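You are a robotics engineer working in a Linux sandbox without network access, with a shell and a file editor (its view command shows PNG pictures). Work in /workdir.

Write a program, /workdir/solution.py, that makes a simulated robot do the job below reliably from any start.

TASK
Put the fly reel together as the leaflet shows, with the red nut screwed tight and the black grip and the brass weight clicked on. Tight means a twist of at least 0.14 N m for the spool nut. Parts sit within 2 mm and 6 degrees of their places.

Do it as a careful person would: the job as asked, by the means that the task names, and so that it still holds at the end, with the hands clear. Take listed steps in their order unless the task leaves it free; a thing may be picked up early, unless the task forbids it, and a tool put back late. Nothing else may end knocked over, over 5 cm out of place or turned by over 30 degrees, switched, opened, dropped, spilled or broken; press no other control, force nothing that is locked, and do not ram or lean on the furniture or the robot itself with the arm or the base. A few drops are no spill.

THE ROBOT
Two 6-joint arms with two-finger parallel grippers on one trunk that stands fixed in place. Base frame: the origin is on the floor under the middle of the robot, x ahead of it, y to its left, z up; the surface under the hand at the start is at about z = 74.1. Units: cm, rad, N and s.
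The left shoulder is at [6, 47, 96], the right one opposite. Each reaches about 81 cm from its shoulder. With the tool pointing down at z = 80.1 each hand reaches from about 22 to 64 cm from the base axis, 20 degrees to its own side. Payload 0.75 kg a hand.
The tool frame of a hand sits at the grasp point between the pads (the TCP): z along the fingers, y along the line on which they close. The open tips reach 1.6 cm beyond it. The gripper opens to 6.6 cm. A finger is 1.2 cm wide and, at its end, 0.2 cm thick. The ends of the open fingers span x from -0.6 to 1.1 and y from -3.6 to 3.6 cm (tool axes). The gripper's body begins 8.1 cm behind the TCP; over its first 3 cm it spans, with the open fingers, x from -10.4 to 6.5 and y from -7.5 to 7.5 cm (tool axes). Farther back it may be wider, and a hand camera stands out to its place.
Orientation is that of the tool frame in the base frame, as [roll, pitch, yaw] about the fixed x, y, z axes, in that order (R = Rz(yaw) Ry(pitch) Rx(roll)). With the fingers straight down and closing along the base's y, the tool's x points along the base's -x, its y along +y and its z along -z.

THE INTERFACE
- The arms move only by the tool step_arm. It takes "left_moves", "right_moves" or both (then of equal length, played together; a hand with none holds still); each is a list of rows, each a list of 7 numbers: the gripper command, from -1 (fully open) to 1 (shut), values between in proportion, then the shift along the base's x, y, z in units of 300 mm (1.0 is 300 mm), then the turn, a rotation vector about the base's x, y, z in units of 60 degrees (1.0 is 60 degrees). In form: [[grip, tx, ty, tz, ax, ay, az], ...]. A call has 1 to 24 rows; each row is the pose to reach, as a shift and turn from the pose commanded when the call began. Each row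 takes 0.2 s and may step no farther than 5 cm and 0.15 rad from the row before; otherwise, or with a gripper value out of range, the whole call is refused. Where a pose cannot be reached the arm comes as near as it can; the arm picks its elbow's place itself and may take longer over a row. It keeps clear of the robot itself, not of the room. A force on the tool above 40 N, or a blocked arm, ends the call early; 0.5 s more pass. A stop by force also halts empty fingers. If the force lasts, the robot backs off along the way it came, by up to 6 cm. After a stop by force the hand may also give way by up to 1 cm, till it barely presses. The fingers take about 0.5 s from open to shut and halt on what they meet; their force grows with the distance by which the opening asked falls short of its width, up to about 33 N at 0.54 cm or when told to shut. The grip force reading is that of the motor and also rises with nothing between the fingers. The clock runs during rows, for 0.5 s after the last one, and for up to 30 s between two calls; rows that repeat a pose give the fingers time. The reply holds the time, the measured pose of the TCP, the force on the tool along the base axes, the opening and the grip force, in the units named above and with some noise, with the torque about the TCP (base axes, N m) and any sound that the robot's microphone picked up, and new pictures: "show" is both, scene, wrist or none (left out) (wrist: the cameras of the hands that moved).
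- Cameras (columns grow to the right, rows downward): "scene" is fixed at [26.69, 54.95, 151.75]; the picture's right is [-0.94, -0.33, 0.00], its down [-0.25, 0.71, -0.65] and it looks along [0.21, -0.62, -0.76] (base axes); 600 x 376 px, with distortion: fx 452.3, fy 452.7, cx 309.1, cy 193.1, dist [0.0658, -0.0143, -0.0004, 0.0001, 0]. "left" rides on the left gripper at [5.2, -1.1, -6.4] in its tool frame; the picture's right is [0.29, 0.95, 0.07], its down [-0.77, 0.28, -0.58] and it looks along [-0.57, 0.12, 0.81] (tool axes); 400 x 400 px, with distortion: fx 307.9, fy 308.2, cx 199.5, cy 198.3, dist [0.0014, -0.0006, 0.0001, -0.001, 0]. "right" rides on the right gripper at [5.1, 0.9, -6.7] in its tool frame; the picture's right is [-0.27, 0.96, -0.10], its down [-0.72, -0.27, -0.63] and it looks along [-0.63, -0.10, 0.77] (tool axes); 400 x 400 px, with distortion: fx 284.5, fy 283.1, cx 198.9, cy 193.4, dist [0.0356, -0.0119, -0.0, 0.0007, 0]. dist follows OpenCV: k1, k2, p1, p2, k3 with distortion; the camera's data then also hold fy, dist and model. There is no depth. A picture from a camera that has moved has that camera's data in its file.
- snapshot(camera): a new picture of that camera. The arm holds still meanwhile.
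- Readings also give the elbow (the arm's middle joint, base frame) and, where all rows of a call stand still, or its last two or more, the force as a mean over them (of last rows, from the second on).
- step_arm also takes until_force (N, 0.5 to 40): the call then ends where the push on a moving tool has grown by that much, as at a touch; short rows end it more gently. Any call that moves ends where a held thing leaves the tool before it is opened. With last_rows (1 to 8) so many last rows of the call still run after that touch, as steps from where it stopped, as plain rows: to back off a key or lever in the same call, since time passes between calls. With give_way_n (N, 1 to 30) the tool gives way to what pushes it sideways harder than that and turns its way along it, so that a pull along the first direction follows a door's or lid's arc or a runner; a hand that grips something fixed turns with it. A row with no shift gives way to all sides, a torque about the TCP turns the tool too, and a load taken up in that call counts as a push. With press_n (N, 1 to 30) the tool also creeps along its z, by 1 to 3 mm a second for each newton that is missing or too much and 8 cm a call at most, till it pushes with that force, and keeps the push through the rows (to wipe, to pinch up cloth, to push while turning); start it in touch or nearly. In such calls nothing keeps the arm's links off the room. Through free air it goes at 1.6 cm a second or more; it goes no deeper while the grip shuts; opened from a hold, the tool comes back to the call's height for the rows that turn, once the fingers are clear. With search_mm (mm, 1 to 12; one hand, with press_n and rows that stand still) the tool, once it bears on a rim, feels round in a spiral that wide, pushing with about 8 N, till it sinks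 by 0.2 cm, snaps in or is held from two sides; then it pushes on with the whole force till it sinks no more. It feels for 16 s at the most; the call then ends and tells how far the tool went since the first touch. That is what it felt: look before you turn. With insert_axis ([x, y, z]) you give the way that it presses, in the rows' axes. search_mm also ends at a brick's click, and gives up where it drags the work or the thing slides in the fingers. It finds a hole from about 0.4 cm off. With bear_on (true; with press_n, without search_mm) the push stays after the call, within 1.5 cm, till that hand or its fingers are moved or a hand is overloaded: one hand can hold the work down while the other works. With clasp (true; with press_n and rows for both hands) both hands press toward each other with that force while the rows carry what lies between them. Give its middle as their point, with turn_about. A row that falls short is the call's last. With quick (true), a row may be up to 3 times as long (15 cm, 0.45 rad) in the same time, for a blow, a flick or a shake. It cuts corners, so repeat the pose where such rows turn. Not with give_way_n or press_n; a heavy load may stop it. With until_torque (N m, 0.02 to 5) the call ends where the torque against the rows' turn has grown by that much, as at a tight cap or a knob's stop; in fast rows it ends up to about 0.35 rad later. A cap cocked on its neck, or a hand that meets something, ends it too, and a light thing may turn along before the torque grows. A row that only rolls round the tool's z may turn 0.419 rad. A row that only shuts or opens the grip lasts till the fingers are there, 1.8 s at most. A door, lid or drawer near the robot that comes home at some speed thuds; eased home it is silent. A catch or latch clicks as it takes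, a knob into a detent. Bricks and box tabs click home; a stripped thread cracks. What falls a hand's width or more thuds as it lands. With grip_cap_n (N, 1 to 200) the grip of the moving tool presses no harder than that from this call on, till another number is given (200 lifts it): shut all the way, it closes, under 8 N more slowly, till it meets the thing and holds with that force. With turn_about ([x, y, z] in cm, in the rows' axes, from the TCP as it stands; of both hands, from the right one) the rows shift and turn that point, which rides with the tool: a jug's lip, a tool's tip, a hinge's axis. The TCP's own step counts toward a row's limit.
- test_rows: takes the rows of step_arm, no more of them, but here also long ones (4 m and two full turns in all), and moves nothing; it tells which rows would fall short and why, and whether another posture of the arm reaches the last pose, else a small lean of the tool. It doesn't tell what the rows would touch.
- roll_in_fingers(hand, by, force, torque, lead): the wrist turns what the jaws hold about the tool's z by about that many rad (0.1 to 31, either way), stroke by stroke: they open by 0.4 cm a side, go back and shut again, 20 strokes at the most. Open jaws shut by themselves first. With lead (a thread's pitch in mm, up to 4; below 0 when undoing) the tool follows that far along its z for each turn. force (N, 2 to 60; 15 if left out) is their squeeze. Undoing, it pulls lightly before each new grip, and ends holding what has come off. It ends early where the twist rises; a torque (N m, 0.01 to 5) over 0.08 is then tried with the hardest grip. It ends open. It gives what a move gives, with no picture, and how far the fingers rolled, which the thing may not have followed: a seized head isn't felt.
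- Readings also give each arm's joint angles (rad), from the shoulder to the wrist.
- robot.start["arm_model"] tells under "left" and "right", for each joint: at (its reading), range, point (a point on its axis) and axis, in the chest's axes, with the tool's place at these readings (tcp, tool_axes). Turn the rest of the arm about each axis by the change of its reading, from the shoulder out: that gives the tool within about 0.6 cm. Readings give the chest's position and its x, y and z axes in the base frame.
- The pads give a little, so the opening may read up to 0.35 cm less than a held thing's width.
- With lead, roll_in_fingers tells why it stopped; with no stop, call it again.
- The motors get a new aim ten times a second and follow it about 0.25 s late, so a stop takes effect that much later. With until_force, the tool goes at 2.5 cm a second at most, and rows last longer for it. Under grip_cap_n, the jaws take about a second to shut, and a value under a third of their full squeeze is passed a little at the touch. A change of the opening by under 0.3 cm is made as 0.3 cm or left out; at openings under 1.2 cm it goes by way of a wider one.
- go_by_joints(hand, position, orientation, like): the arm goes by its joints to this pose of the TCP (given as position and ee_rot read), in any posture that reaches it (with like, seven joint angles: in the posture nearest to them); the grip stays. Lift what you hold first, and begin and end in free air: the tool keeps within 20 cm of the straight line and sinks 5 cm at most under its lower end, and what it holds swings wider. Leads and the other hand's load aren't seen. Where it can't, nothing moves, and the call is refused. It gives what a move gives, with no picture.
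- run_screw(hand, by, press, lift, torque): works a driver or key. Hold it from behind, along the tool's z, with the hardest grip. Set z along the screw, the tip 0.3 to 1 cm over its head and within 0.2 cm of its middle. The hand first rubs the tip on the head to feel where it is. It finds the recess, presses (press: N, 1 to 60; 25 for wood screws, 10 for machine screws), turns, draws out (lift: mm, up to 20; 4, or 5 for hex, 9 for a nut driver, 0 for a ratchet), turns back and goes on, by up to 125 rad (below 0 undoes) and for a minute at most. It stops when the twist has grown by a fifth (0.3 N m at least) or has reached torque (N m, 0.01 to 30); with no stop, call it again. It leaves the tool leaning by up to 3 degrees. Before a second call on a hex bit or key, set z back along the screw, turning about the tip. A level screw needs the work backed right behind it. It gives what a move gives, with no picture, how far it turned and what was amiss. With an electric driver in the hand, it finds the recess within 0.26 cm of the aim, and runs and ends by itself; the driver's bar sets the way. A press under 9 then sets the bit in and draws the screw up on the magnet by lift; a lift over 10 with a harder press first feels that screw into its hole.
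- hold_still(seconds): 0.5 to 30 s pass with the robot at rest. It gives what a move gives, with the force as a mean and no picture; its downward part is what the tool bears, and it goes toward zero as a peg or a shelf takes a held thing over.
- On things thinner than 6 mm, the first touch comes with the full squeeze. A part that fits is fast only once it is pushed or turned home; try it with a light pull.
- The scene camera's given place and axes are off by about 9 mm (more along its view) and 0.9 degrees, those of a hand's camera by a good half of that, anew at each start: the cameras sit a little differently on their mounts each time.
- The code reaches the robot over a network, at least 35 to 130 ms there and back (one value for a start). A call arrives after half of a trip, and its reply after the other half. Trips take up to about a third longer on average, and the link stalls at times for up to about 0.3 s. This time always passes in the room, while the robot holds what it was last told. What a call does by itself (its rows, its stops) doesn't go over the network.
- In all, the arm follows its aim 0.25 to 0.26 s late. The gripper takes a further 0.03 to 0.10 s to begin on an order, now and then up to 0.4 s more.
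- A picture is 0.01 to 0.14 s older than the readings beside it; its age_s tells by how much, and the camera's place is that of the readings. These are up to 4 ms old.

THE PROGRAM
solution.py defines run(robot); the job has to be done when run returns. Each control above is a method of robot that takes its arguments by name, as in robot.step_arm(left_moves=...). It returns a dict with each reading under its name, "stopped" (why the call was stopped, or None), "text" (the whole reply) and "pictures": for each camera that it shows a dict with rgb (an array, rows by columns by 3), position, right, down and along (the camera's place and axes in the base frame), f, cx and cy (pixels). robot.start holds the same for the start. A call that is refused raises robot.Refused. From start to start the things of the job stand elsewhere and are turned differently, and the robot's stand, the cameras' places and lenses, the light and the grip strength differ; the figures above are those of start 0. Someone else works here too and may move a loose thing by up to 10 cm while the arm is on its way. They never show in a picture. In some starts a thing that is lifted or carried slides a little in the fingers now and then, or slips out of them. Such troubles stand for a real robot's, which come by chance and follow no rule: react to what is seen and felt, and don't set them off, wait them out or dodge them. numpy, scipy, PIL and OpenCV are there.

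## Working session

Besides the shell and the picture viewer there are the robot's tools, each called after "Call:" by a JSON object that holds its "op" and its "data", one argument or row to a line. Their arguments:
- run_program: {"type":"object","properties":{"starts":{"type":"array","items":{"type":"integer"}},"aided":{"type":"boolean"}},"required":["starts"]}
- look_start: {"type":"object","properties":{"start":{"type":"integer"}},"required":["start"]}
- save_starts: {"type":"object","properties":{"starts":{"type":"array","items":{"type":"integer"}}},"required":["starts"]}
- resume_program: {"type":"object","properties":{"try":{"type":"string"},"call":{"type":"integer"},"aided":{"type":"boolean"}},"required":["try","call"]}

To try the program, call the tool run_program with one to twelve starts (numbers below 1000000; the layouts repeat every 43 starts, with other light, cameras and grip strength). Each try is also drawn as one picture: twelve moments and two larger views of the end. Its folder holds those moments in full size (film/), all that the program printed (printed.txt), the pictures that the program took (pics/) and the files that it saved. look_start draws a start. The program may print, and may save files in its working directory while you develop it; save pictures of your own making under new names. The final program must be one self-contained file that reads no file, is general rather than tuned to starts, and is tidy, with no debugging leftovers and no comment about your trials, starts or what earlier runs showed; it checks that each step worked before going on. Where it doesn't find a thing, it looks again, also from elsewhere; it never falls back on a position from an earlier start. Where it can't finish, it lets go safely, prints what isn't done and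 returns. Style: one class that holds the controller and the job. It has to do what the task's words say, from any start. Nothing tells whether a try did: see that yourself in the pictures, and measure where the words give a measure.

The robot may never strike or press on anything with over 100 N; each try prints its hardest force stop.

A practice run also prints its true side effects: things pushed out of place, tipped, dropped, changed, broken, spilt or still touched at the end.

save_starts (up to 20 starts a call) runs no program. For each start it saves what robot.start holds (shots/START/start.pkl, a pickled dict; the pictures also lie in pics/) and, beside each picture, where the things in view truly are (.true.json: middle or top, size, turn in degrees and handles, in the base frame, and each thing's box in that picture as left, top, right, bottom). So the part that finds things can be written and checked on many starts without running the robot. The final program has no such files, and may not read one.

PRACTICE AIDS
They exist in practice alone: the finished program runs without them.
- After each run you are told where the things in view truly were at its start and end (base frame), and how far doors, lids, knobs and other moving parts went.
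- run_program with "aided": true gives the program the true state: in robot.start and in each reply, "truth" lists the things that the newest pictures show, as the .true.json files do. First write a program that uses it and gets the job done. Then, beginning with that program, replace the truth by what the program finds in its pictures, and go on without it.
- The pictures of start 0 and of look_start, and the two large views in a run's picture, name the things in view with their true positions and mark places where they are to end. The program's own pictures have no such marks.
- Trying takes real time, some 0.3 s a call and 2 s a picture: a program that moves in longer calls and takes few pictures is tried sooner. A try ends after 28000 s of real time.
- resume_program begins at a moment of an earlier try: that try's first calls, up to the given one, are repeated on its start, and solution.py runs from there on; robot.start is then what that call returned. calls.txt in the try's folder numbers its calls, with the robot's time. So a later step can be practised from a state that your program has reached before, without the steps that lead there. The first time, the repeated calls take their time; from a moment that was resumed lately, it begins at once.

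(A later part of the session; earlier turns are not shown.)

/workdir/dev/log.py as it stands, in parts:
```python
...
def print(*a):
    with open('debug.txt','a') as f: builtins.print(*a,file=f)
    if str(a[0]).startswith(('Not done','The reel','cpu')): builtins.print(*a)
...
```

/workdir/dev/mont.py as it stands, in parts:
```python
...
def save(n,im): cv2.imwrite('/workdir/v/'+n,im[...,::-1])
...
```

Call:
{"op": "run_program", "data": {
  "starts": [40,41,42,3000,3001,3002,3003,3004,3005,3006]
}}

```text
start 40: the program ran to its end; ended at 1276 s after 608 calls; force stops 0; side effects: none; picture: runs/046_start40/film.png
truly, at the start (base frame, cm): reel frame middle [38.0, 8.8, 76.9], turned -92.0 degrees; cork washer middle [31.1, 25.8, 75.6], turned 68.0 degrees; click gear middle [37.8, 26.7, 75.7], turned 107.0 degrees; ball bearing middle [23.1, 23.3, 74.2], turned 43.0 degrees; line spool middle [36.5, -9.3, 76.0], turned -79.0 degrees; spool nut middle [25.5, -30.2, 74.3], turned 122.0 degrees; crank grip middle [37.3, -22.8, 74.5], turned 150.0 degrees; counterweight middle [48.6, 16.2, 74.5], turned -129.0 degrees; rubber work mat middle [36.8, 8.8, 73.8], turned -92.0 degrees; washer rest middle [37.8, 26.7, 74.7], turned 95.0 degrees
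truly, at the end (base frame, cm): reel frame middle [37.4, 8.4, 76.9], turned -107.0 degrees; line spool middle [36.7, 8.6, 77.4], turned -106.0 degrees; spool nut middle [36.7, 8.6, 79.7], turned 23.0 degrees; crank grip middle [35.7, 5.1, 79.1], turned -73.0 degrees; counterweight middle [37.8, 12.0, 78.3], turned -104.0 degrees; washer rest middle [37.8, 26.7, 74.7], turned 95.0 degrees; rubber work mat middle [36.8, 8.8, 73.8], turned -92.0 degrees; fly reel leaflet middle [69.8, 14.7, 86.9], turned -76.0 degrees
Setback: the left arm stopped (stopped in row 8 (left hand): the held thing left the tool; the commanded pose is now the measured one).
The reel is put together.

start 41: the program ran to its end; ended at 1278 s after 631 calls; force stops 0; side effects: none; picture: runs/046_start41/film.png
truly, at the start (base frame, cm): reel frame middle [40.5, -4.1, 77.3], turned -94.0 degrees; cork washer middle [35.4, 14.4, 76.0], turned -93.0 degrees; click gear middle [42.0, 15.5, 76.1], turned -83.0 degrees; ball bearing middle [29.5, 0.2, 74.9], turned 147.0 degrees; line spool middle [35.3, -28.5, 76.4], turned -166.0 degrees; spool nut middle [46.0, 9.0, 75.0], turned 74.0 degrees; crank grip middle [34.9, -17.3, 75.2], turned 175.0 degrees; counterweight middle [55.1, -0.9, 74.6], turned -155.0 degrees; rubber work mat middle [39.3, -4.0, 74.2], turned -94.0 degrees; washer rest middle [41.8, 15.5, 75.1], turned 101.0 degrees; fly reel leaflet middle [73.6, -3.2, 87.3], turned -96.0 degrees
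truly, at the end (base frame, cm): reel frame middle [37.9, -6.9, 77.3], turned -100.0 degrees; line spool middle [37.2, -6.8, 77.8], turned -100.0 degrees; spool nut middle [37.2, -6.7, 80.1], turned -11.0 degrees; crank grip middle [36.5, -10.3, 79.6], turned -74.0 degrees; counterweight middle [37.8, -3.2, 78.7], turned -106.0 degrees; washer rest middle [41.8, 15.5, 75.1], turned 101.0 degrees
Setback: the bearing is not where it was.
The reel is put together.

start 42: the program ran to its end; ended at 1150 s after 577 calls; force stops 0; side effects: none; picture: runs/046_start42/film.png
truly, at the start (base frame, cm): reel frame middle [38.8, -12.9, 76.3], turned -82.0 degrees; cork washer middle [30.2, 4.2, 75.1], turned -65.0 degrees; click gear middle [36.1, 6.7, 75.1], turned 124.0 degrees; line spool middle [46.6, -37.6, 75.5], turned 118.0 degrees; spool nut middle [43.6, -19.1, 74.1], turned 8.0 degrees; crank grip middle [51.7, -31.2, 74.2], turned -130.0 degrees; counterweight middle [24.6, -6.3, 74.0], turned 121.0 degrees; washer rest middle [36.3, 6.3, 74.1], turned 114.0 degrees; rubber work mat middle [37.6, -13.1, 73.2], turned -82.0 degrees; fly reel leaflet middle [66.8, -10.8, 86.4], turned -95.0 degrees
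truly, at the end (base frame, cm): reel frame middle [35.8, -6.9, 76.3], turned -87.0 degrees; line spool middle [35.0, -7.0, 76.9], turned -87.0 degrees; spool nut middle [35.0, -6.9, 79.1], turned 132.0 degrees; crank grip middle [35.2, -10.5, 78.6], turned -96.0 degrees; counterweight middle [34.8, -3.4, 77.8], turned 119.0 degrees; rubber work mat middle [37.6, -13.1, 73.2], turned -82.0 degrees; washer rest middle [36.3, 6.4, 74.1], turned 114.0 degrees
Setback: the weight is not where it was.
The reel is put together.

start 3000: the program ran to its end; ended at 1086 s after 551 calls; force stops 0; side effects: none; picture: runs/046_start3000/film.png
truly, at the start (base frame, cm): reel frame middle [36.1, -15.0, 76.6], turned -80.0 degrees; cork washer middle [26.4, 2.7, 75.4], turned -80.0 degrees; click gear middle [32.7, 5.2, 75.4], turned 87.0 degrees; ball bearing middle [24.0, -1.9, 74.3], turned -14.0 degrees; line spool middle [47.5, -34.2, 75.8], turned 109.0 degrees; spool nut middle [47.0, -16.0, 74.4], turned -106.0 degrees; crank grip middle [26.9, -28.8, 74.5], turned -149.0 degrees; counterweight middle [23.2, -16.7, 74.3], turned 81.0 degrees; washer rest middle [32.7, 4.7, 74.4], turned 106.0 degrees; rubber work mat middle [34.8, -15.2, 73.5], turned -80.0 degrees; fly reel leaflet middle [66.4, -13.0, 86.6], turned -95.0 degrees
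truly, at the end (base frame, cm): reel frame middle [35.4, -15.6, 76.6], turned -85.0 degrees; cork washer middle [34.7, -15.6, 74.3], turned -82.0 degrees; click gear middle [34.7, -15.6, 74.7], turned 84.0 degrees; ball bearing middle [34.7, -15.7, 75.6], turned 10.0 degrees; line spool middle [34.7, -15.6, 77.1], turned -84.0 degrees; spool nut middle [34.7, -15.6, 79.4], turned 80.0 degrees; crank grip middle [35.1, -19.2, 78.9], turned -8.0 degrees; counterweight middle [34.4, -12.0, 78.0], turned 107.0 degrees; rubber work mat middle [34.8, -15.2, 73.5], turned -80.0 degrees; fly reel leaflet middle [66.4, -13.0, 86.6], turned -95.0 degrees
The reel is put together.

start 3001: the program ran to its end; ended at 1189 s after 572 calls; force stops 0; side effects: none; picture: runs/046_start3001/film.png
truly, at the start (base frame, cm): reel frame middle [44.4, -6.4, 77.0], turned -87.0 degrees; cork washer middle [34.1, 11.9, 75.8], turned -98.0 degrees; click gear middle [40.6, 11.6, 75.9], turned -87.0 degrees; ball bearing middle [45.6, 17.9, 74.7], turned -47.0 degrees; line spool middle [39.6, -31.1, 76.2], turned 39.0 degrees; spool nut middle [48.7, -31.3, 74.8], turned 162.0 degrees; crank grip middle [54.6, 1.3, 75.0], turned 63.0 degrees; counterweight middle [54.4, -5.9, 74.7], turned 26.0 degrees; rubber work mat middle [43.2, -6.5, 74.0], turned -87.0 degrees; washer rest middle [40.1, 11.6, 74.9], turned 88.0 degrees; fly reel leaflet middle [71.4, -2.4, 87.1], turned -82.0 degrees
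truly, at the end (base frame, cm): reel frame middle [35.2, -4.6, 77.0], turned -75.0 degrees; cork washer middle [34.5, -4.8, 74.7], turned -121.0 degrees; click gear middle [34.5, -4.8, 75.1], turned -156.0 degrees; ball bearing middle [34.5, -4.8, 76.0], turned -37.0 degrees; line spool middle [34.5, -4.9, 77.6], turned -76.0 degrees; spool nut middle [34.5, -4.8, 79.9], turned -22.0 degrees; crank grip middle [35.3, -8.4, 79.3], turned -82.0 degrees; counterweight middle [33.6, -1.4, 78.5], turned 99.0 degrees; washer rest middle [40.1, 11.6, 74.9], turned 88.0 degrees; rubber work mat middle [43.2, -6.5, 74.0], turned -87.0 degrees
The reel is put together.

start 3002: the program ran to its end; ended at 1169 s after 596 calls; force stops 0; side effects: none; picture: runs/046_start3002/film.png
truly, at the start (base frame, cm): reel frame middle [47.5, 5.2, 76.7], turned -90.0 degrees; cork washer middle [41.6, 24.6, 75.4], turned 71.0 degrees; click gear middle [47.4, 23.7, 75.5], turned 73.0 degrees; ball bearing middle [52.2, 15.2, 74.3], turned -18.0 degrees; line spool middle [45.4, -10.9, 75.8], turned -21.0 degrees; spool nut middle [33.3, -2.2, 74.4], turned 71.0 degrees; crank grip middle [32.8, -14.0, 74.4], turned 156.0 degrees; counterweight middle [46.6, -19.6, 74.3], turned -137.0 degrees; washer rest middle [47.7, 24.2, 74.5], turned 86.0 degrees; rubber work mat middle [46.2, 5.2, 73.6], turned -90.0 degrees
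truly, at the end (base frame, cm): reel frame middle [43.0, 11.2, 76.7], turned -94.0 degrees; line spool middle [42.2, 11.2, 77.2], turned -93.0 degrees; spool nut middle [42.3, 11.2, 79.5], turned -145.0 degrees; crank grip middle [42.0, 7.6, 78.9], turned -82.0 degrees; counterweight middle [42.4, 14.8, 78.1], turned -124.0 degrees; washer rest middle [47.7, 24.2, 74.5], turned 86.0 degrees
Setback: the weight was not heard to click on.
The reel is put together.

start 3003: the program ran to its end; ended at 1071 s after 537 calls; force stops 0; side effects: none; picture: runs/046_start3003/film.png
truly, at the start (base frame, cm): reel frame middle [37.9, -4.0, 76.9], turned -93.0 degrees; cork washer middle [32.1, 18.2, 75.6], turned -115.0 degrees; click gear middle [38.3, 16.2, 75.7], turned 75.0 degrees; ball bearing middle [41.7, 21.4, 74.5], turned 8.0 degrees; line spool middle [35.9, -20.4, 76.0], turned -161.0 degrees; spool nut middle [24.6, -11.9, 74.6], turned 151.0 degrees; crank grip middle [47.9, -19.6, 74.8], turned 63.0 degrees; counterweight middle [23.4, -33.5, 74.2], turned 176.0 degrees; washer rest middle [38.1, 16.4, 74.7], turned 76.0 degrees; rubber work mat middle [36.7, -3.9, 73.8], turned -93.0 degrees; fly reel leaflet middle [67.4, -19.4, 86.9], turned -83.0 degrees
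truly, at the end (base frame, cm): reel frame middle [30.6, -2.9, 76.9], turned -108.0 degrees; cork washer middle [29.9, -2.7, 74.5], turned -130.0 degrees; click gear middle [29.9, -2.7, 75.0], turned 58.0 degrees; ball bearing middle [29.9, -2.7, 75.8], turned -1.0 degrees; line spool middle [29.9, -2.7, 77.4], turned -109.0 degrees; spool nut middle [29.9, -2.7, 79.7], turned 37.0 degrees; crank grip middle [28.8, -6.1, 79.1], turned 158.0 degrees; counterweight middle [31.0, 0.7, 78.3], turned 169.0 degrees; washer rest middle [38.1, 16.4, 74.7], turned 76.0 degrees; fly reel leaflet middle [67.4, -19.4, 86.9], turned -83.0 degrees
The reel is put together.

start 3004: the program ran to its end; ended at 1441 s after 668 calls; force stops 0; side effects: none; picture: runs/046_start3004/film.png
truly, at the start (base frame, cm): reel frame middle [42.5, 6.8, 77.1], turned -87.0 degrees; cork washer middle [46.3, 27.8, 75.9], turned -70.0 degrees; click gear middle [40.4, 24.8, 75.9], turned -49.0 degrees; line spool middle [51.9, -15.5, 76.3], turned -172.0 degrees; spool nut middle [54.8, -3.5, 74.9], turned 57.0 degrees; crank grip middle [28.9, 2.2, 75.0], turned -57.0 degrees; counterweight middle [52.0, 14.7, 74.8], turned 115.0 degrees; washer rest middle [40.1, 25.0, 74.9], turned -70.0 degrees; rubber work mat middle [41.2, 6.8, 74.0], turned -87.0 degrees; fly reel leaflet middle [71.1, 13.2, 87.2], turned -93.0 degrees
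truly, at the end (base frame, cm): reel frame middle [41.3, 8.4, 77.1], turned -96.0 degrees; line spool middle [40.6, 8.4, 77.6], turned -95.0 degrees; spool nut middle [40.6, 8.5, 79.9], turned 174.0 degrees; crank grip middle [40.3, 4.9, 79.3], turned 158.0 degrees; counterweight middle [40.9, 12.0, 78.6], turned 4.0 degrees; washer rest middle [40.1, 25.0, 74.9], turned -70.0 degrees; camp lantern middle [54.2, -78.0, 97.3], turned -99.0 degrees; rubber work mat middle [41.2, 6.8, 74.0], turned -87.0 degrees
Setback: the bearing is not where it was.
Setback: the right arm stopped (stopped in row 13 (right hand): the held thing left the tool; the commanded pose is now the measured one).
The reel is put together.

start 3005: the program ran to its end; ended at 1267 s after 623 calls; force stops 0; side effects: none; picture: runs/046_start3005/film.png
truly, at the start (base frame, cm): reel frame middle [53.6, 1.5, 77.3], turned -81.0 degrees; cork washer middle [42.6, 18.3, 76.1], turned -95.0 degrees; click gear middle [49.5, 19.0, 76.1], turned 91.0 degrees; ball bearing middle [41.7, 26.7, 75.0], turned -164.0 degrees; line spool middle [57.4, -23.2, 76.5], turned -87.0 degrees; spool nut middle [65.4, -12.3, 75.1], turned 6.0 degrees; crank grip middle [38.9, 14.7, 75.2], turned 14.0 degrees; counterweight middle [51.6, -36.1, 74.7], turned 66.0 degrees; washer rest middle [49.5, 19.0, 75.1], turned 95.0 degrees; rubber work mat middle [52.3, 1.3, 74.2], turned -81.0 degrees
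truly, at the end (base frame, cm): reel frame middle [47.1, -13.9, 77.3], turned -86.0 degrees; cork washer middle [46.4, -14.0, 75.0], turned -148.0 degrees; click gear middle [46.3, -14.0, 75.4], turned 38.0 degrees; ball bearing middle [46.4, -14.0, 76.3], turned -149.0 degrees; line spool middle [46.3, -14.0, 77.9], turned -86.0 degrees; spool nut middle [46.4, -14.0, 80.1], turned 0.0 degrees; crank grip middle [46.6, -17.6, 79.6], turned 87.0 degrees; counterweight middle [46.1, -10.4, 78.8], turned 6.0 degrees
The reel is put together.

start 3006: the program ran to its end; ended at 1237 s after 580 calls; force stops 0; side effects: none; picture: runs/046_start3006/film.png
truly, at the start (base frame, cm): reel frame middle [34.4, -10.2, 76.8], turned -90.0 degrees; cork washer middle [26.7, 8.9, 75.5], turned 85.0 degrees; click gear middle [33.2, 8.8, 75.6], turned -80.0 degrees; ball bearing middle [34.5, 4.7, 74.4], turned 176.0 degrees; line spool middle [39.3, -32.2, 75.9], turned 173.0 degrees; spool nut middle [23.3, -10.8, 74.5], turned -152.0 degrees; crank grip middle [44.9, -4.3, 74.7], turned -128.0 degrees; counterweight middle [52.0, -19.9, 74.1], turned 16.0 degrees; washer rest middle [33.2, 8.8, 74.6], turned 90.0 degrees; rubber work mat middle [33.1, -10.2, 73.7], turned -90.0 degrees; fly reel leaflet middle [66.2, -11.4, 86.8], turned -101.0 degrees
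truly, at the end (base frame, cm): reel frame middle [34.3, -10.9, 76.8], turned -102.0 degrees; line spool middle [33.6, -10.8, 77.3], turned -100.0 degrees; spool nut middle [33.6, -10.7, 79.6], turned -84.0 degrees; crank grip middle [32.9, -14.3, 79.1], turned 74.0 degrees; counterweight middle [34.2, -7.2, 78.2], turned -1.0 degrees; rubber work mat middle [33.1, -10.2, 73.7], turned -90.0 degrees
Setback: the spool is not where it was.
The reel is put together.
```

View /workdir/runs/046_start40/film.png

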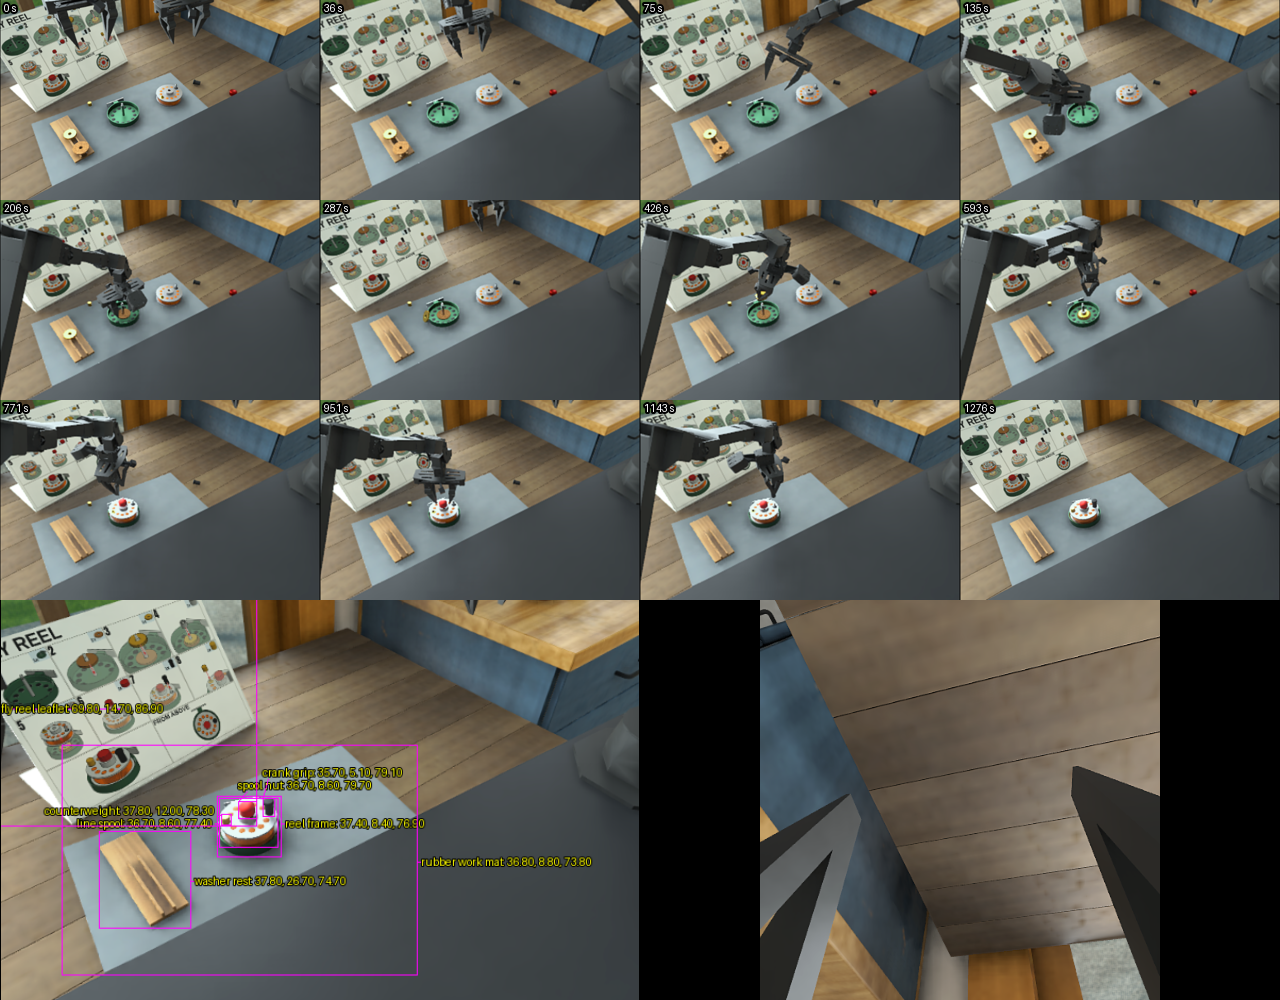

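```bash
cd /workdir; ls runs/046_start40 runs/046_start40/film; ls runs/046_start40/pics | wc -l; head -c 1500 runs/046_start40/calls.txt; cat src/60_job*
```

```text
runs/046_start40:
calls.txt
film
film.png
pics
printed.txt
solution.py

runs/046_start40/film:
00_0s.png
01_36s.png
02_75s.png
03_135s.png
04_206s.png
05_287s.png
06_426s.png
07_593s.png
08_771s.png
09_951s.png
10_1143s.png
11_1276s.png
424
1 0.8 s go_by_joints
2 1.7 s go_by_joints
3 4.7 s step_arm
4 7.0 s step_arm
5 8.8 s step_arm
6 10.5 s step_arm
7 12.6 s step_arm
8 14.6 s step_arm
9 16.3 s step_arm
10 18.2 s step_arm
11 20.3 s step_arm
12 22.0 s step_arm
13 24.6 s step_arm
14 26.4 s step_arm
15 28.1 s step_arm
16 29.9 s step_arm
17 32.0 s step_arm
18 33.9 s step_arm
19 35.6 s step_arm
20 37.1 s step_arm
21 39.1 s step_arm
22 40.8 s step_arm
23 49.5 s step_arm
24 55.4 s step_arm
25 57.6 s step_arm
26 63.5 s step_arm
27 65.8 s step_arm
28 69.8 s step_arm
29 75.3 s step_arm
30 77.7 s step_arm
31 80.6 s step_arm
32 86.5 s step_arm
33 91.1 s step_arm
34 95.9 s step_arm
35 101.7 s step_arm
36 105.1 s step_arm
37 111.0 s step_arm
38 111.8 s step_arm
39 115.8 s step_arm
40 118.8 s step_arm
41 124.7 s step_arm
42 127.4 s step_arm
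43 133.2 s step_arm
44 134.9 s step_arm
45 138.7 s step_arm
46 143.8 s step_arm
47 164.5 s step_arm
48 166.7 s step_arm
49 172.9 s step_arm
50 174.8 s step_arm
51 176.6 s step_arm
52 177.7 s step_arm
53 179.0 s step_arm
54 180.6 s step_arm
55 183.0 s step_arm
56 184.9 s step_arm
57 186.1 s step_arm
58 187.1 s step_arm
59 187.9 s step_arm
60 189.2 s step_arm
61 190.2 s step_arm
62 191.3 s step_arm
63 192.3 s step_arm
64 193.3 s step_arm
65 194.3 s step_arm
66 195.3 s step_arm
67 196.4 s step_arm
68 197.4 s step_arm
69 198.5 s step_arm
70 199.5 s step_arm
71 200.7 s step_arm
72 201.8 s step_arm
73 202.8 s step_arm
74 203.9 s step_arm
75 204.9 s step_arm
76 205.9 s step_arm
77 206.8 s step_arm
    # ------------------------------------------------------------ the job

    def survey(self):
        """Calibrate cameras and arms, and find everything on the table."""
        shots = self.scan()
        for hand in HANDS:
            self.fit_mount(hand, [shot for shot in shots if shot["hand"] == hand])
        guess = self.places["frame"] = greenest([self.view(shot) for shot in shots], self.level)
        self.sightings, self.misfit = [], 0.0
        for shot in shots:
            if trace(self.view(shot), SHAPES["frame"], guess)[3] > 0.6:
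                self.sight(shot)
        for hand in HANDS[::-1]:
            visited = []
            for _ in range(8):
                options = [self.vantages(hand, point(self.places["frame"]), distance) for distance in range(22, 44, 4)]
                vantages = max(options, key=lambda option: min(len(option["q"]), 6))
                if not len(vantages["q"]):
                    break
                apart = [norm((vantages["q"] - q) * (1, 1, 0.7, 1, 1, 0.4), axis=1)
                         for q in [self.joints(hand), *visited]]
                self.sight(self.look_from(hand, vantages, 0.25 * apart[0] - np.min(apart, axis=0) * bool(visited)))
                visited.append(self.joints(hand))
        if len(self.sightings) < 8:
            raise RuntimeError("the frame was not seen well enough")
        self.review()
        self.take_stock(self.scan() if self.sightings[-1]["stay"] else shots)
        self.review()
        DEBUG('survey', self.misfit, len(self.sightings), check=("frame", self.places["frame"]))

    def secure_grip(self):
        """Take the grip away from the mat's edge, where a jolt could set it rolling off the table."""
        place = self.places.get("grip")
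        if place is not None and -0.7 < self.inside_mat(middle(SHAPES["grip"], place))[0] < 1.5:
            self.locate("grip")
            self.move("grip")

    def place_frame(self):
        """Move the frame to where both hands reach it well, unless it is there already."""
        costs = self.free_spots("frame", point(self.places["frame"]))[1]
        DEBUG('station', costs[-1], costs.min())
        if costs[-1] > costs.min() + 1.5 + self.setbacks:
            self.move("frame")
            self.find_reel()

    def put_on(self, name):
        """Take a loose part and leave it on its peg."""
        hand, self.snapped = self.fetch(name), False
        if name == "nut":
            self.start_nut(hand)
        else:
            self.thread(hand)
        if name in PUSH_FITS:
            most = 11 if name == "weight" else 19  # pushed harder, the fingers slide down the part
            self.press(hand, name, self.holding_at(hand, self.seat(name, beyond(SLID[name], 0.6))), most)
        self.release(hand)
        self.withdraw(hand)

    def fit(self, name):
        """Bring a part home on its peg, and see that it is."""
        height = self.gauge(name) if self.on_reel(name) or name not in self.places else None
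        if height is None:
            if not self.built:
                self.place_frame()
            self.put_on(name)
            height = self.gauge(name)
        if height is None:
            raise RuntimeError(f"the {name} is not on its peg")
        if name == "nut":
            self.tighten(height)
            height = self.gauge(name)
        elif height > HOME or name in PUSH_FITS and not self.snapped:
            self.push_home(name, height)
            height = self.gauge(name)
        if height is None or height > (0.08 + 0.04 * self.setbacks if name == "nut" else HOME):
            raise RuntimeError(f"the {name} is not home")
        if name in CLICK_ON and not self.snapped and self.setbacks < 4:
            raise RuntimeError(f"the {name} was not heard to click on")
        self.built.append(name)
        self.snapped = False

    def true_up(self):
        """Turn the spool by its hub until grip and weight stand to the frame's foot as the leaflet shows."""
        shape = SHAPES["spool"]
        for _ in range(4):
            self.find_foot()
            spool = self.places["spool"]
            angle = np.clip(wrap(heading(spool[:, 0]) - heading(self.places["frame"][:, 0])), -2, 2)
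            DEBUG('true_up', np.degrees(angle))
            if abs(angle) < 0.035 + 0.02 * self.setbacks:
                return
            hand, ahead = self.nearer_hand("frame")
            yaw = min(heading(spool[:, 0]) + np.array([0, np.pi]), key=lambda yaw: abs(wrap(yaw - angle / 2 - ahead)))
            tool = pose(hand_turn(yaw, 0), point(spool, z=shape["hold"] + 0.1)) @ inv(PINCH)
            self.jaws[hand] = shape["width"] + 2
            self.travel(hand, shift(z=6) @ tool)
            self.line(hand, shift(z=2.5) @ tool, show="wrist")
            self.line(hand, shift(*self.track("spool", [self.shot(hand)])) @ tool)
            if abs(self.set_jaws(hand, 0) - shape["width"]) < 0.2:
                self.twist(hand, angle, 3)
            self.set_jaws(hand, shape["width"] + 2)
            self.withdraw(hand)
        raise RuntimeError("the spool does not stay as it is turned")

    def let_go(self):
        """Leave whatever a hand holds on its peg or on the table, and draw the hands back."""
        for hand in HANDS:
            self.settle(hand)
            if self.holds(hand) and self.on_peg(hand):
                self.release(hand)
            elif self.holds(hand):
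                self.put_aside(hand)
            elif hand in self.held:  # it has slipped out, and is sought below the hand first
                name, grasp = self.held.pop(hand)
                self.places[name] = shift(*point(self.tool(hand) @ grasp)[:2], self.level)
            if self.room(hand, self.tool(hand)).min() < 1.5 and self.tool(hand)[2, 3] < self.level + 9:
                self.set_jaws(hand, self.reply[hand + "_grip_width"] + 0.6)
                self.withdraw(hand)

    def park(self):
        self.let_go()
        for hand in HANDS:
            self.travel(hand, PARKED[hand])

    def attempt(self, step, *names):
        """Do a step, and after a setback tidy up and try again; tells whether it worked in the end."""
        for self.setbacks in range(6):
            try:
                if self.setbacks:
                    self.let_go()
                    if step not in (self.survey, self.park):
                        self.find_reel()
                step(*names)
                return True
            except (RuntimeError, LookupError, ValueError, self.robot.Refused) as trouble:
                print(f"Setback: {trouble}.")
        return False

    def run(self):
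        for hand in HANDS:
            self.settle(hand)
        if self.attempt(self.survey):
            self.attempt(self.secure_grip)
            for name in PEGS:
                DEBUG('=====', name, state=self)
                if not self.attempt(self.fit, name):
                    break
        undone = [f"fitting the {name}" for name in PEGS if name not in self.built]
        DEBUG('=====', 'true_up', state=self)
        if "grip" in self.built and not self.attempt(self.true_up):
            undone.append("turning the spool as the leaflet shows it")
        if not self.attempt(self.park):
            undone.append("drawing the hands clear")
        print("Not done: " + ", ".join(undone) if undone else "The reel is put together.")


def run(robot):
    ReelJob(robot).run()
```

```bash
cd /workdir && for s in 40 41 42 3000 3001 3002 3003 3004 3005 3006; do echo $s $(ls runs/046_start$s/film | tr '\n' ' '); done; ls runs/046_start41/pics | tr '\n' ' ' | head -c 3500
python - <<'E'
from PIL import Image, ImageDraw
import glob
S=[40,41,42,3000,3001,3002,3003,3004,3005,3006]
ims=[Image.open(sorted(glob.glob(f'runs/046_start{s}/film/*.png'))[-1]).convert('RGB') for s in S]
print([i.size for i in ims])
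w,h=ims[0].size
W=Image.new('RGB',(3*w,4*h))
for k,(s,i) in enumerate(zip(S,ims)):
    ImageDraw.Draw(i).text((5,20),str(s),fill=(255,0,255))
    W.paste(i,((k%3)*w,(k//3)*h))
W.save('dev/ends046.png')
E
```

```text
40 00_0s.png 01_36s.png 02_75s.png 03_135s.png 04_206s.png 05_287s.png 06_426s.png 07_593s.png 08_771s.png 09_951s.png 10_1143s.png 11_1276s.png
41 00_0s.png 01_34s.png 02_78s.png 03_126s.png 04_215s.png 05_297s.png 06_462s.png 07_637s.png 08_828s.png 09_972s.png 10_1139s.png 11_1278s.png
42 00_0s.png 01_34s.png 02_78s.png 03_111s.png 04_194s.png 05_274s.png 06_381s.png 07_528s.png 08_726s.png 09_852s.png 10_997s.png 11_1150s.png
3000 00_0s.png 01_37s.png 02_79s.png 03_113s.png 04_189s.png 05_264s.png 06_366s.png 07_508s.png 08_696s.png 09_813s.png 10_957s.png 11_1086s.png
3001 00_0s.png 01_37s.png 02_80s.png 03_129s.png 04_179s.png 05_293s.png 06_407s.png 07_558s.png 08_765s.png 09_896s.png 10_1047s.png 11_1189s.png
3002 00_0s.png 01_33s.png 02_76s.png 03_123s.png 04_218s.png 05_302s.png 06_375s.png 07_524s.png 08_718s.png 09_886s.png 10_1038s.png 11_1169s.png
3003 00_0s.png 01_34s.png 02_57s.png 03_106s.png 04_184s.png 05_259s.png 06_360s.png 07_446s.png 08_612s.png 09_839s.png 10_931s.png 11_1071s.png
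3004 00_0s.png 01_35s.png 02_76s.png 03_127s.png 04_251s.png 05_348s.png 06_482s.png 07_675s.png 08_878s.png 09_1081s.png 10_1264s.png 11_1441s.png
3005 00_0s.png 01_35s.png 02_77s.png 03_127s.png 04_224s.png 05_318s.png 06_399s.png 07_550s.png 08_755s.png 09_930s.png 10_1090s.png 11_1267s.png
3006 00_0s.png 01_34s.png 02_62s.png 03_105s.png 04_212s.png 05_298s.png 06_368s.png 07_512s.png 08_716s.png 09_934s.png 10_1060s.png 11_1237s.png
000_left.json 000_left.png 000_right.json 000_right.png 000_scene.json 000_scene.png 004_left.json 004_left.png 006_left.json 006_left.png 007_left.json 007_left.png 008_left.json 008_left.png 010_left.json 010_left.png 011_left.json 011_left.png 012_left.json 012_left.png 014_left.json 014_left.png 015_left.json 015_left.png 018_right.json 018_right.png 019_right.json 019_right.png 020_right.json 020_right.png 022_right.json 022_right.png 023_right.json 023_right.png 024_right.json 024_right.png 026_right.json 026_right.png 027_right.json 027_right.png 028_right.json 028_right.png 030_right.json 030_right.png 034_right.json 034_right.png 035_right.json 035_right.png 037_right.json 037_right.png 040_right.json 040_right.png 043_right.json 043_right.png 044_right.json 044_right.png 046_right.json 046_right.png 049_left.json 049_left.png 052_left.json 052_left.png 055_left.json 055_left.png 058_left.json 058_left.png 059_left.json 059_left.png 060_left.json 060_left.png 062_left.json 062_left.png 063_left.json 063_left.png 067_right.json 067_right.png 068_right.json 068_right.png 069_right.json 069_right.png 075_right.json 075_right.png 086_right.json 086_right.png 087_right.json 087_right.png 090_left.json 090_left.png 091_left.json 091_left.png 092_left.json 092_left.png 094_left.json 094_left.png 095_left.json 095_left.png 100_left.json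 100_left.png 102_left.json 102_left.png 127_left.json 127_left.png 129_left.json 129_left.png 130_left.json 130_left.png 131_left.json 131_left.png 133_left.json 133_left.png 134_left.json 134_left.png 135_left.json 135_left.png 136_left.json 136_left.png 142_left.json 142_left.png 143_left.json 143_left.png 167_left.json 167_left.png 169_left.json 169_left.png 170_left.json 170_left.png 171_left.json 171_left.png 172_left.json 172_left.png 176_right.json 176_right.png 177_right.json 177_right.png 180_right.json 180_right.png 181_right.json 181_right.png 182_right.json 182_right.png 184_right.json 184_right.png 186_left.json 186_left.png 187_left.json 187_left.png 188_left.json 188_left.png 189_left.json 189_left.png 190_left.json 190_left.png 191_left.json 191_left.png 193_left.json 193_left.png 194_left.json 194_left.png 195_left.json 195_left.png 197_right.json 197_right.png 198_right.json 198_right.png 199_right.json 199_right.png 200_right.json 200_right.png 201_right.json 201_right.png 202_right.json 202_right.png 204_right.json 204_right.png 205_right.json 205_right.png 206_right.json 206_right.png 209_left.json 209_left.png 210_left.json 210_left.png 211_left.json 211_left.png 212_left.json 212_left.png 213_left.json 213_left.png 218_left.json 218_left.png 227_left.json 227_left.png 229_left.json 229_left.png 232_right.json 232_right.png 233_right.json 233_right.png 234_right.json 234_right.png 239_right.json 239_right.png 240_right.json 240_right.png 257_right.json 257_right.png 258_right.json 258_right.png 259_right.json 259_right.png 261_right.json 261_right.png 279_right.json 279_right.png 280_right.json 280_right.png 281_right.json 281_right.png 283_right.json 283_right.png 284_right.json 284_right.png 285_right.json 285_right.png 286_right.json 286_right.png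 287_right.json 287_right.png 288_right.json 288_right.png 291_right.json 291_right.png 292_right.json 292_right.png 314_right.json 314_right.png 315_right.json 315_right.png 316_right.json 316_right.png 319_left.json 319_left.png 320_left.json 320_left.png 321_left.json 321_left.png 322_left.json 322_left.png 323_left.json 323_left.png[(640, 400), (640, 400), (640, 400), (640, 400), (640, 400), (640, 400), (640, 400), (640, 400), (640, 400), (640, 400)]
```

View /workdir/dev/ends046.png

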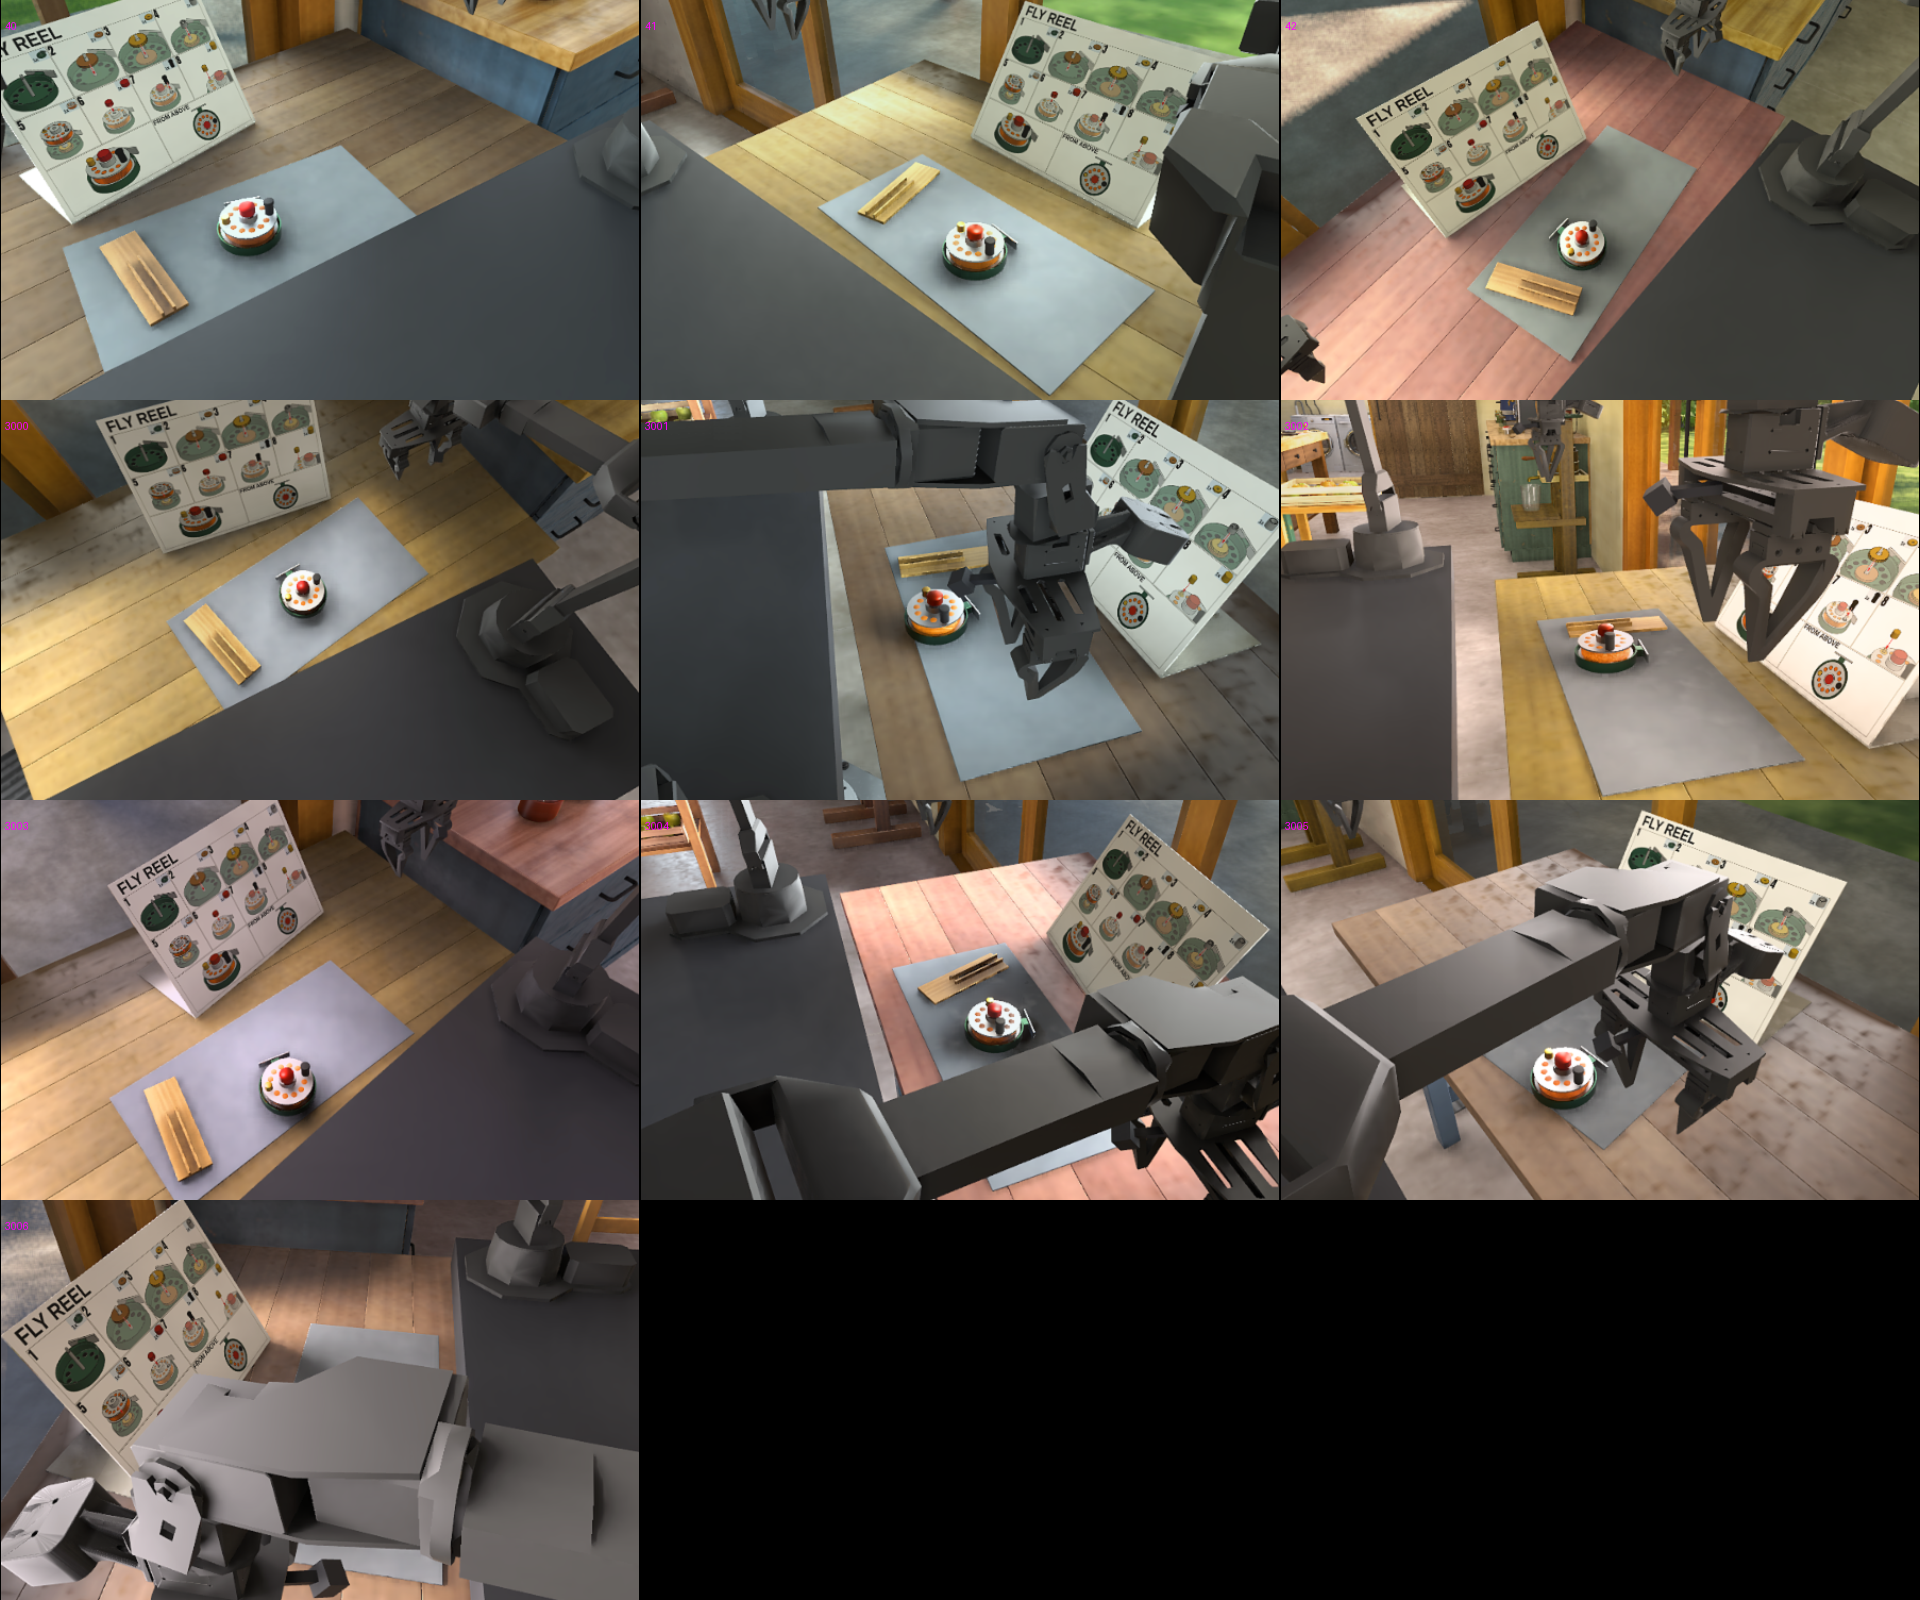

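```bash
cd /workdir && python - <<'E'
from PIL import Image, ImageDraw
import glob, numpy as np, cv2, os
S=[40,41,42,3002,3004,3006]
rows=[]
for s in S:
    fs=[f for f in sorted(glob.glob(f'runs/046_start{s}/pics/*.png')) if 'scene' not in f]
    g=[];r=[]
    for f in fs:
        h=cv2.cvtColor(cv2.imread(f),cv2.COLOR_BGR2HSV)
        c=h[100:300,100:300]
        g.append(((c[...,0]>55)&(c[...,0]<90)&(c[...,1]>70)&(c[...,2]>40)).mean())
        r.append((((c[...,0]<5)|(c[...,0]>172))&(c[...,1]>150)&(c[...,2]>60)).mean())
    g=np.array(g);r=np.array(r)
    idx=np.where(g>0.17)[0]
    # last run of green pictures
    pick=list(idx[-7::2])
    j=np.where(r>0.01)[0][-1]
    pick.append(j)
    rows.append([(s,fs[k]) for k in pick])
W=Image.new('RGB',(5*300,6*300))
for a,row in enumerate(rows):
    for b,(s,f) in enumerate(row):
        i=Image.open(f).convert('RGB').crop((50,30,350,330))
        ImageDraw.Draw(i).text((3,3),f'{s} {os.path.basename(f)}',fill=(255,0,255))
        W.paste(i,(b*300,a*300))
W.save('dev/inner046.png')
E
```

```text
(no output)
```

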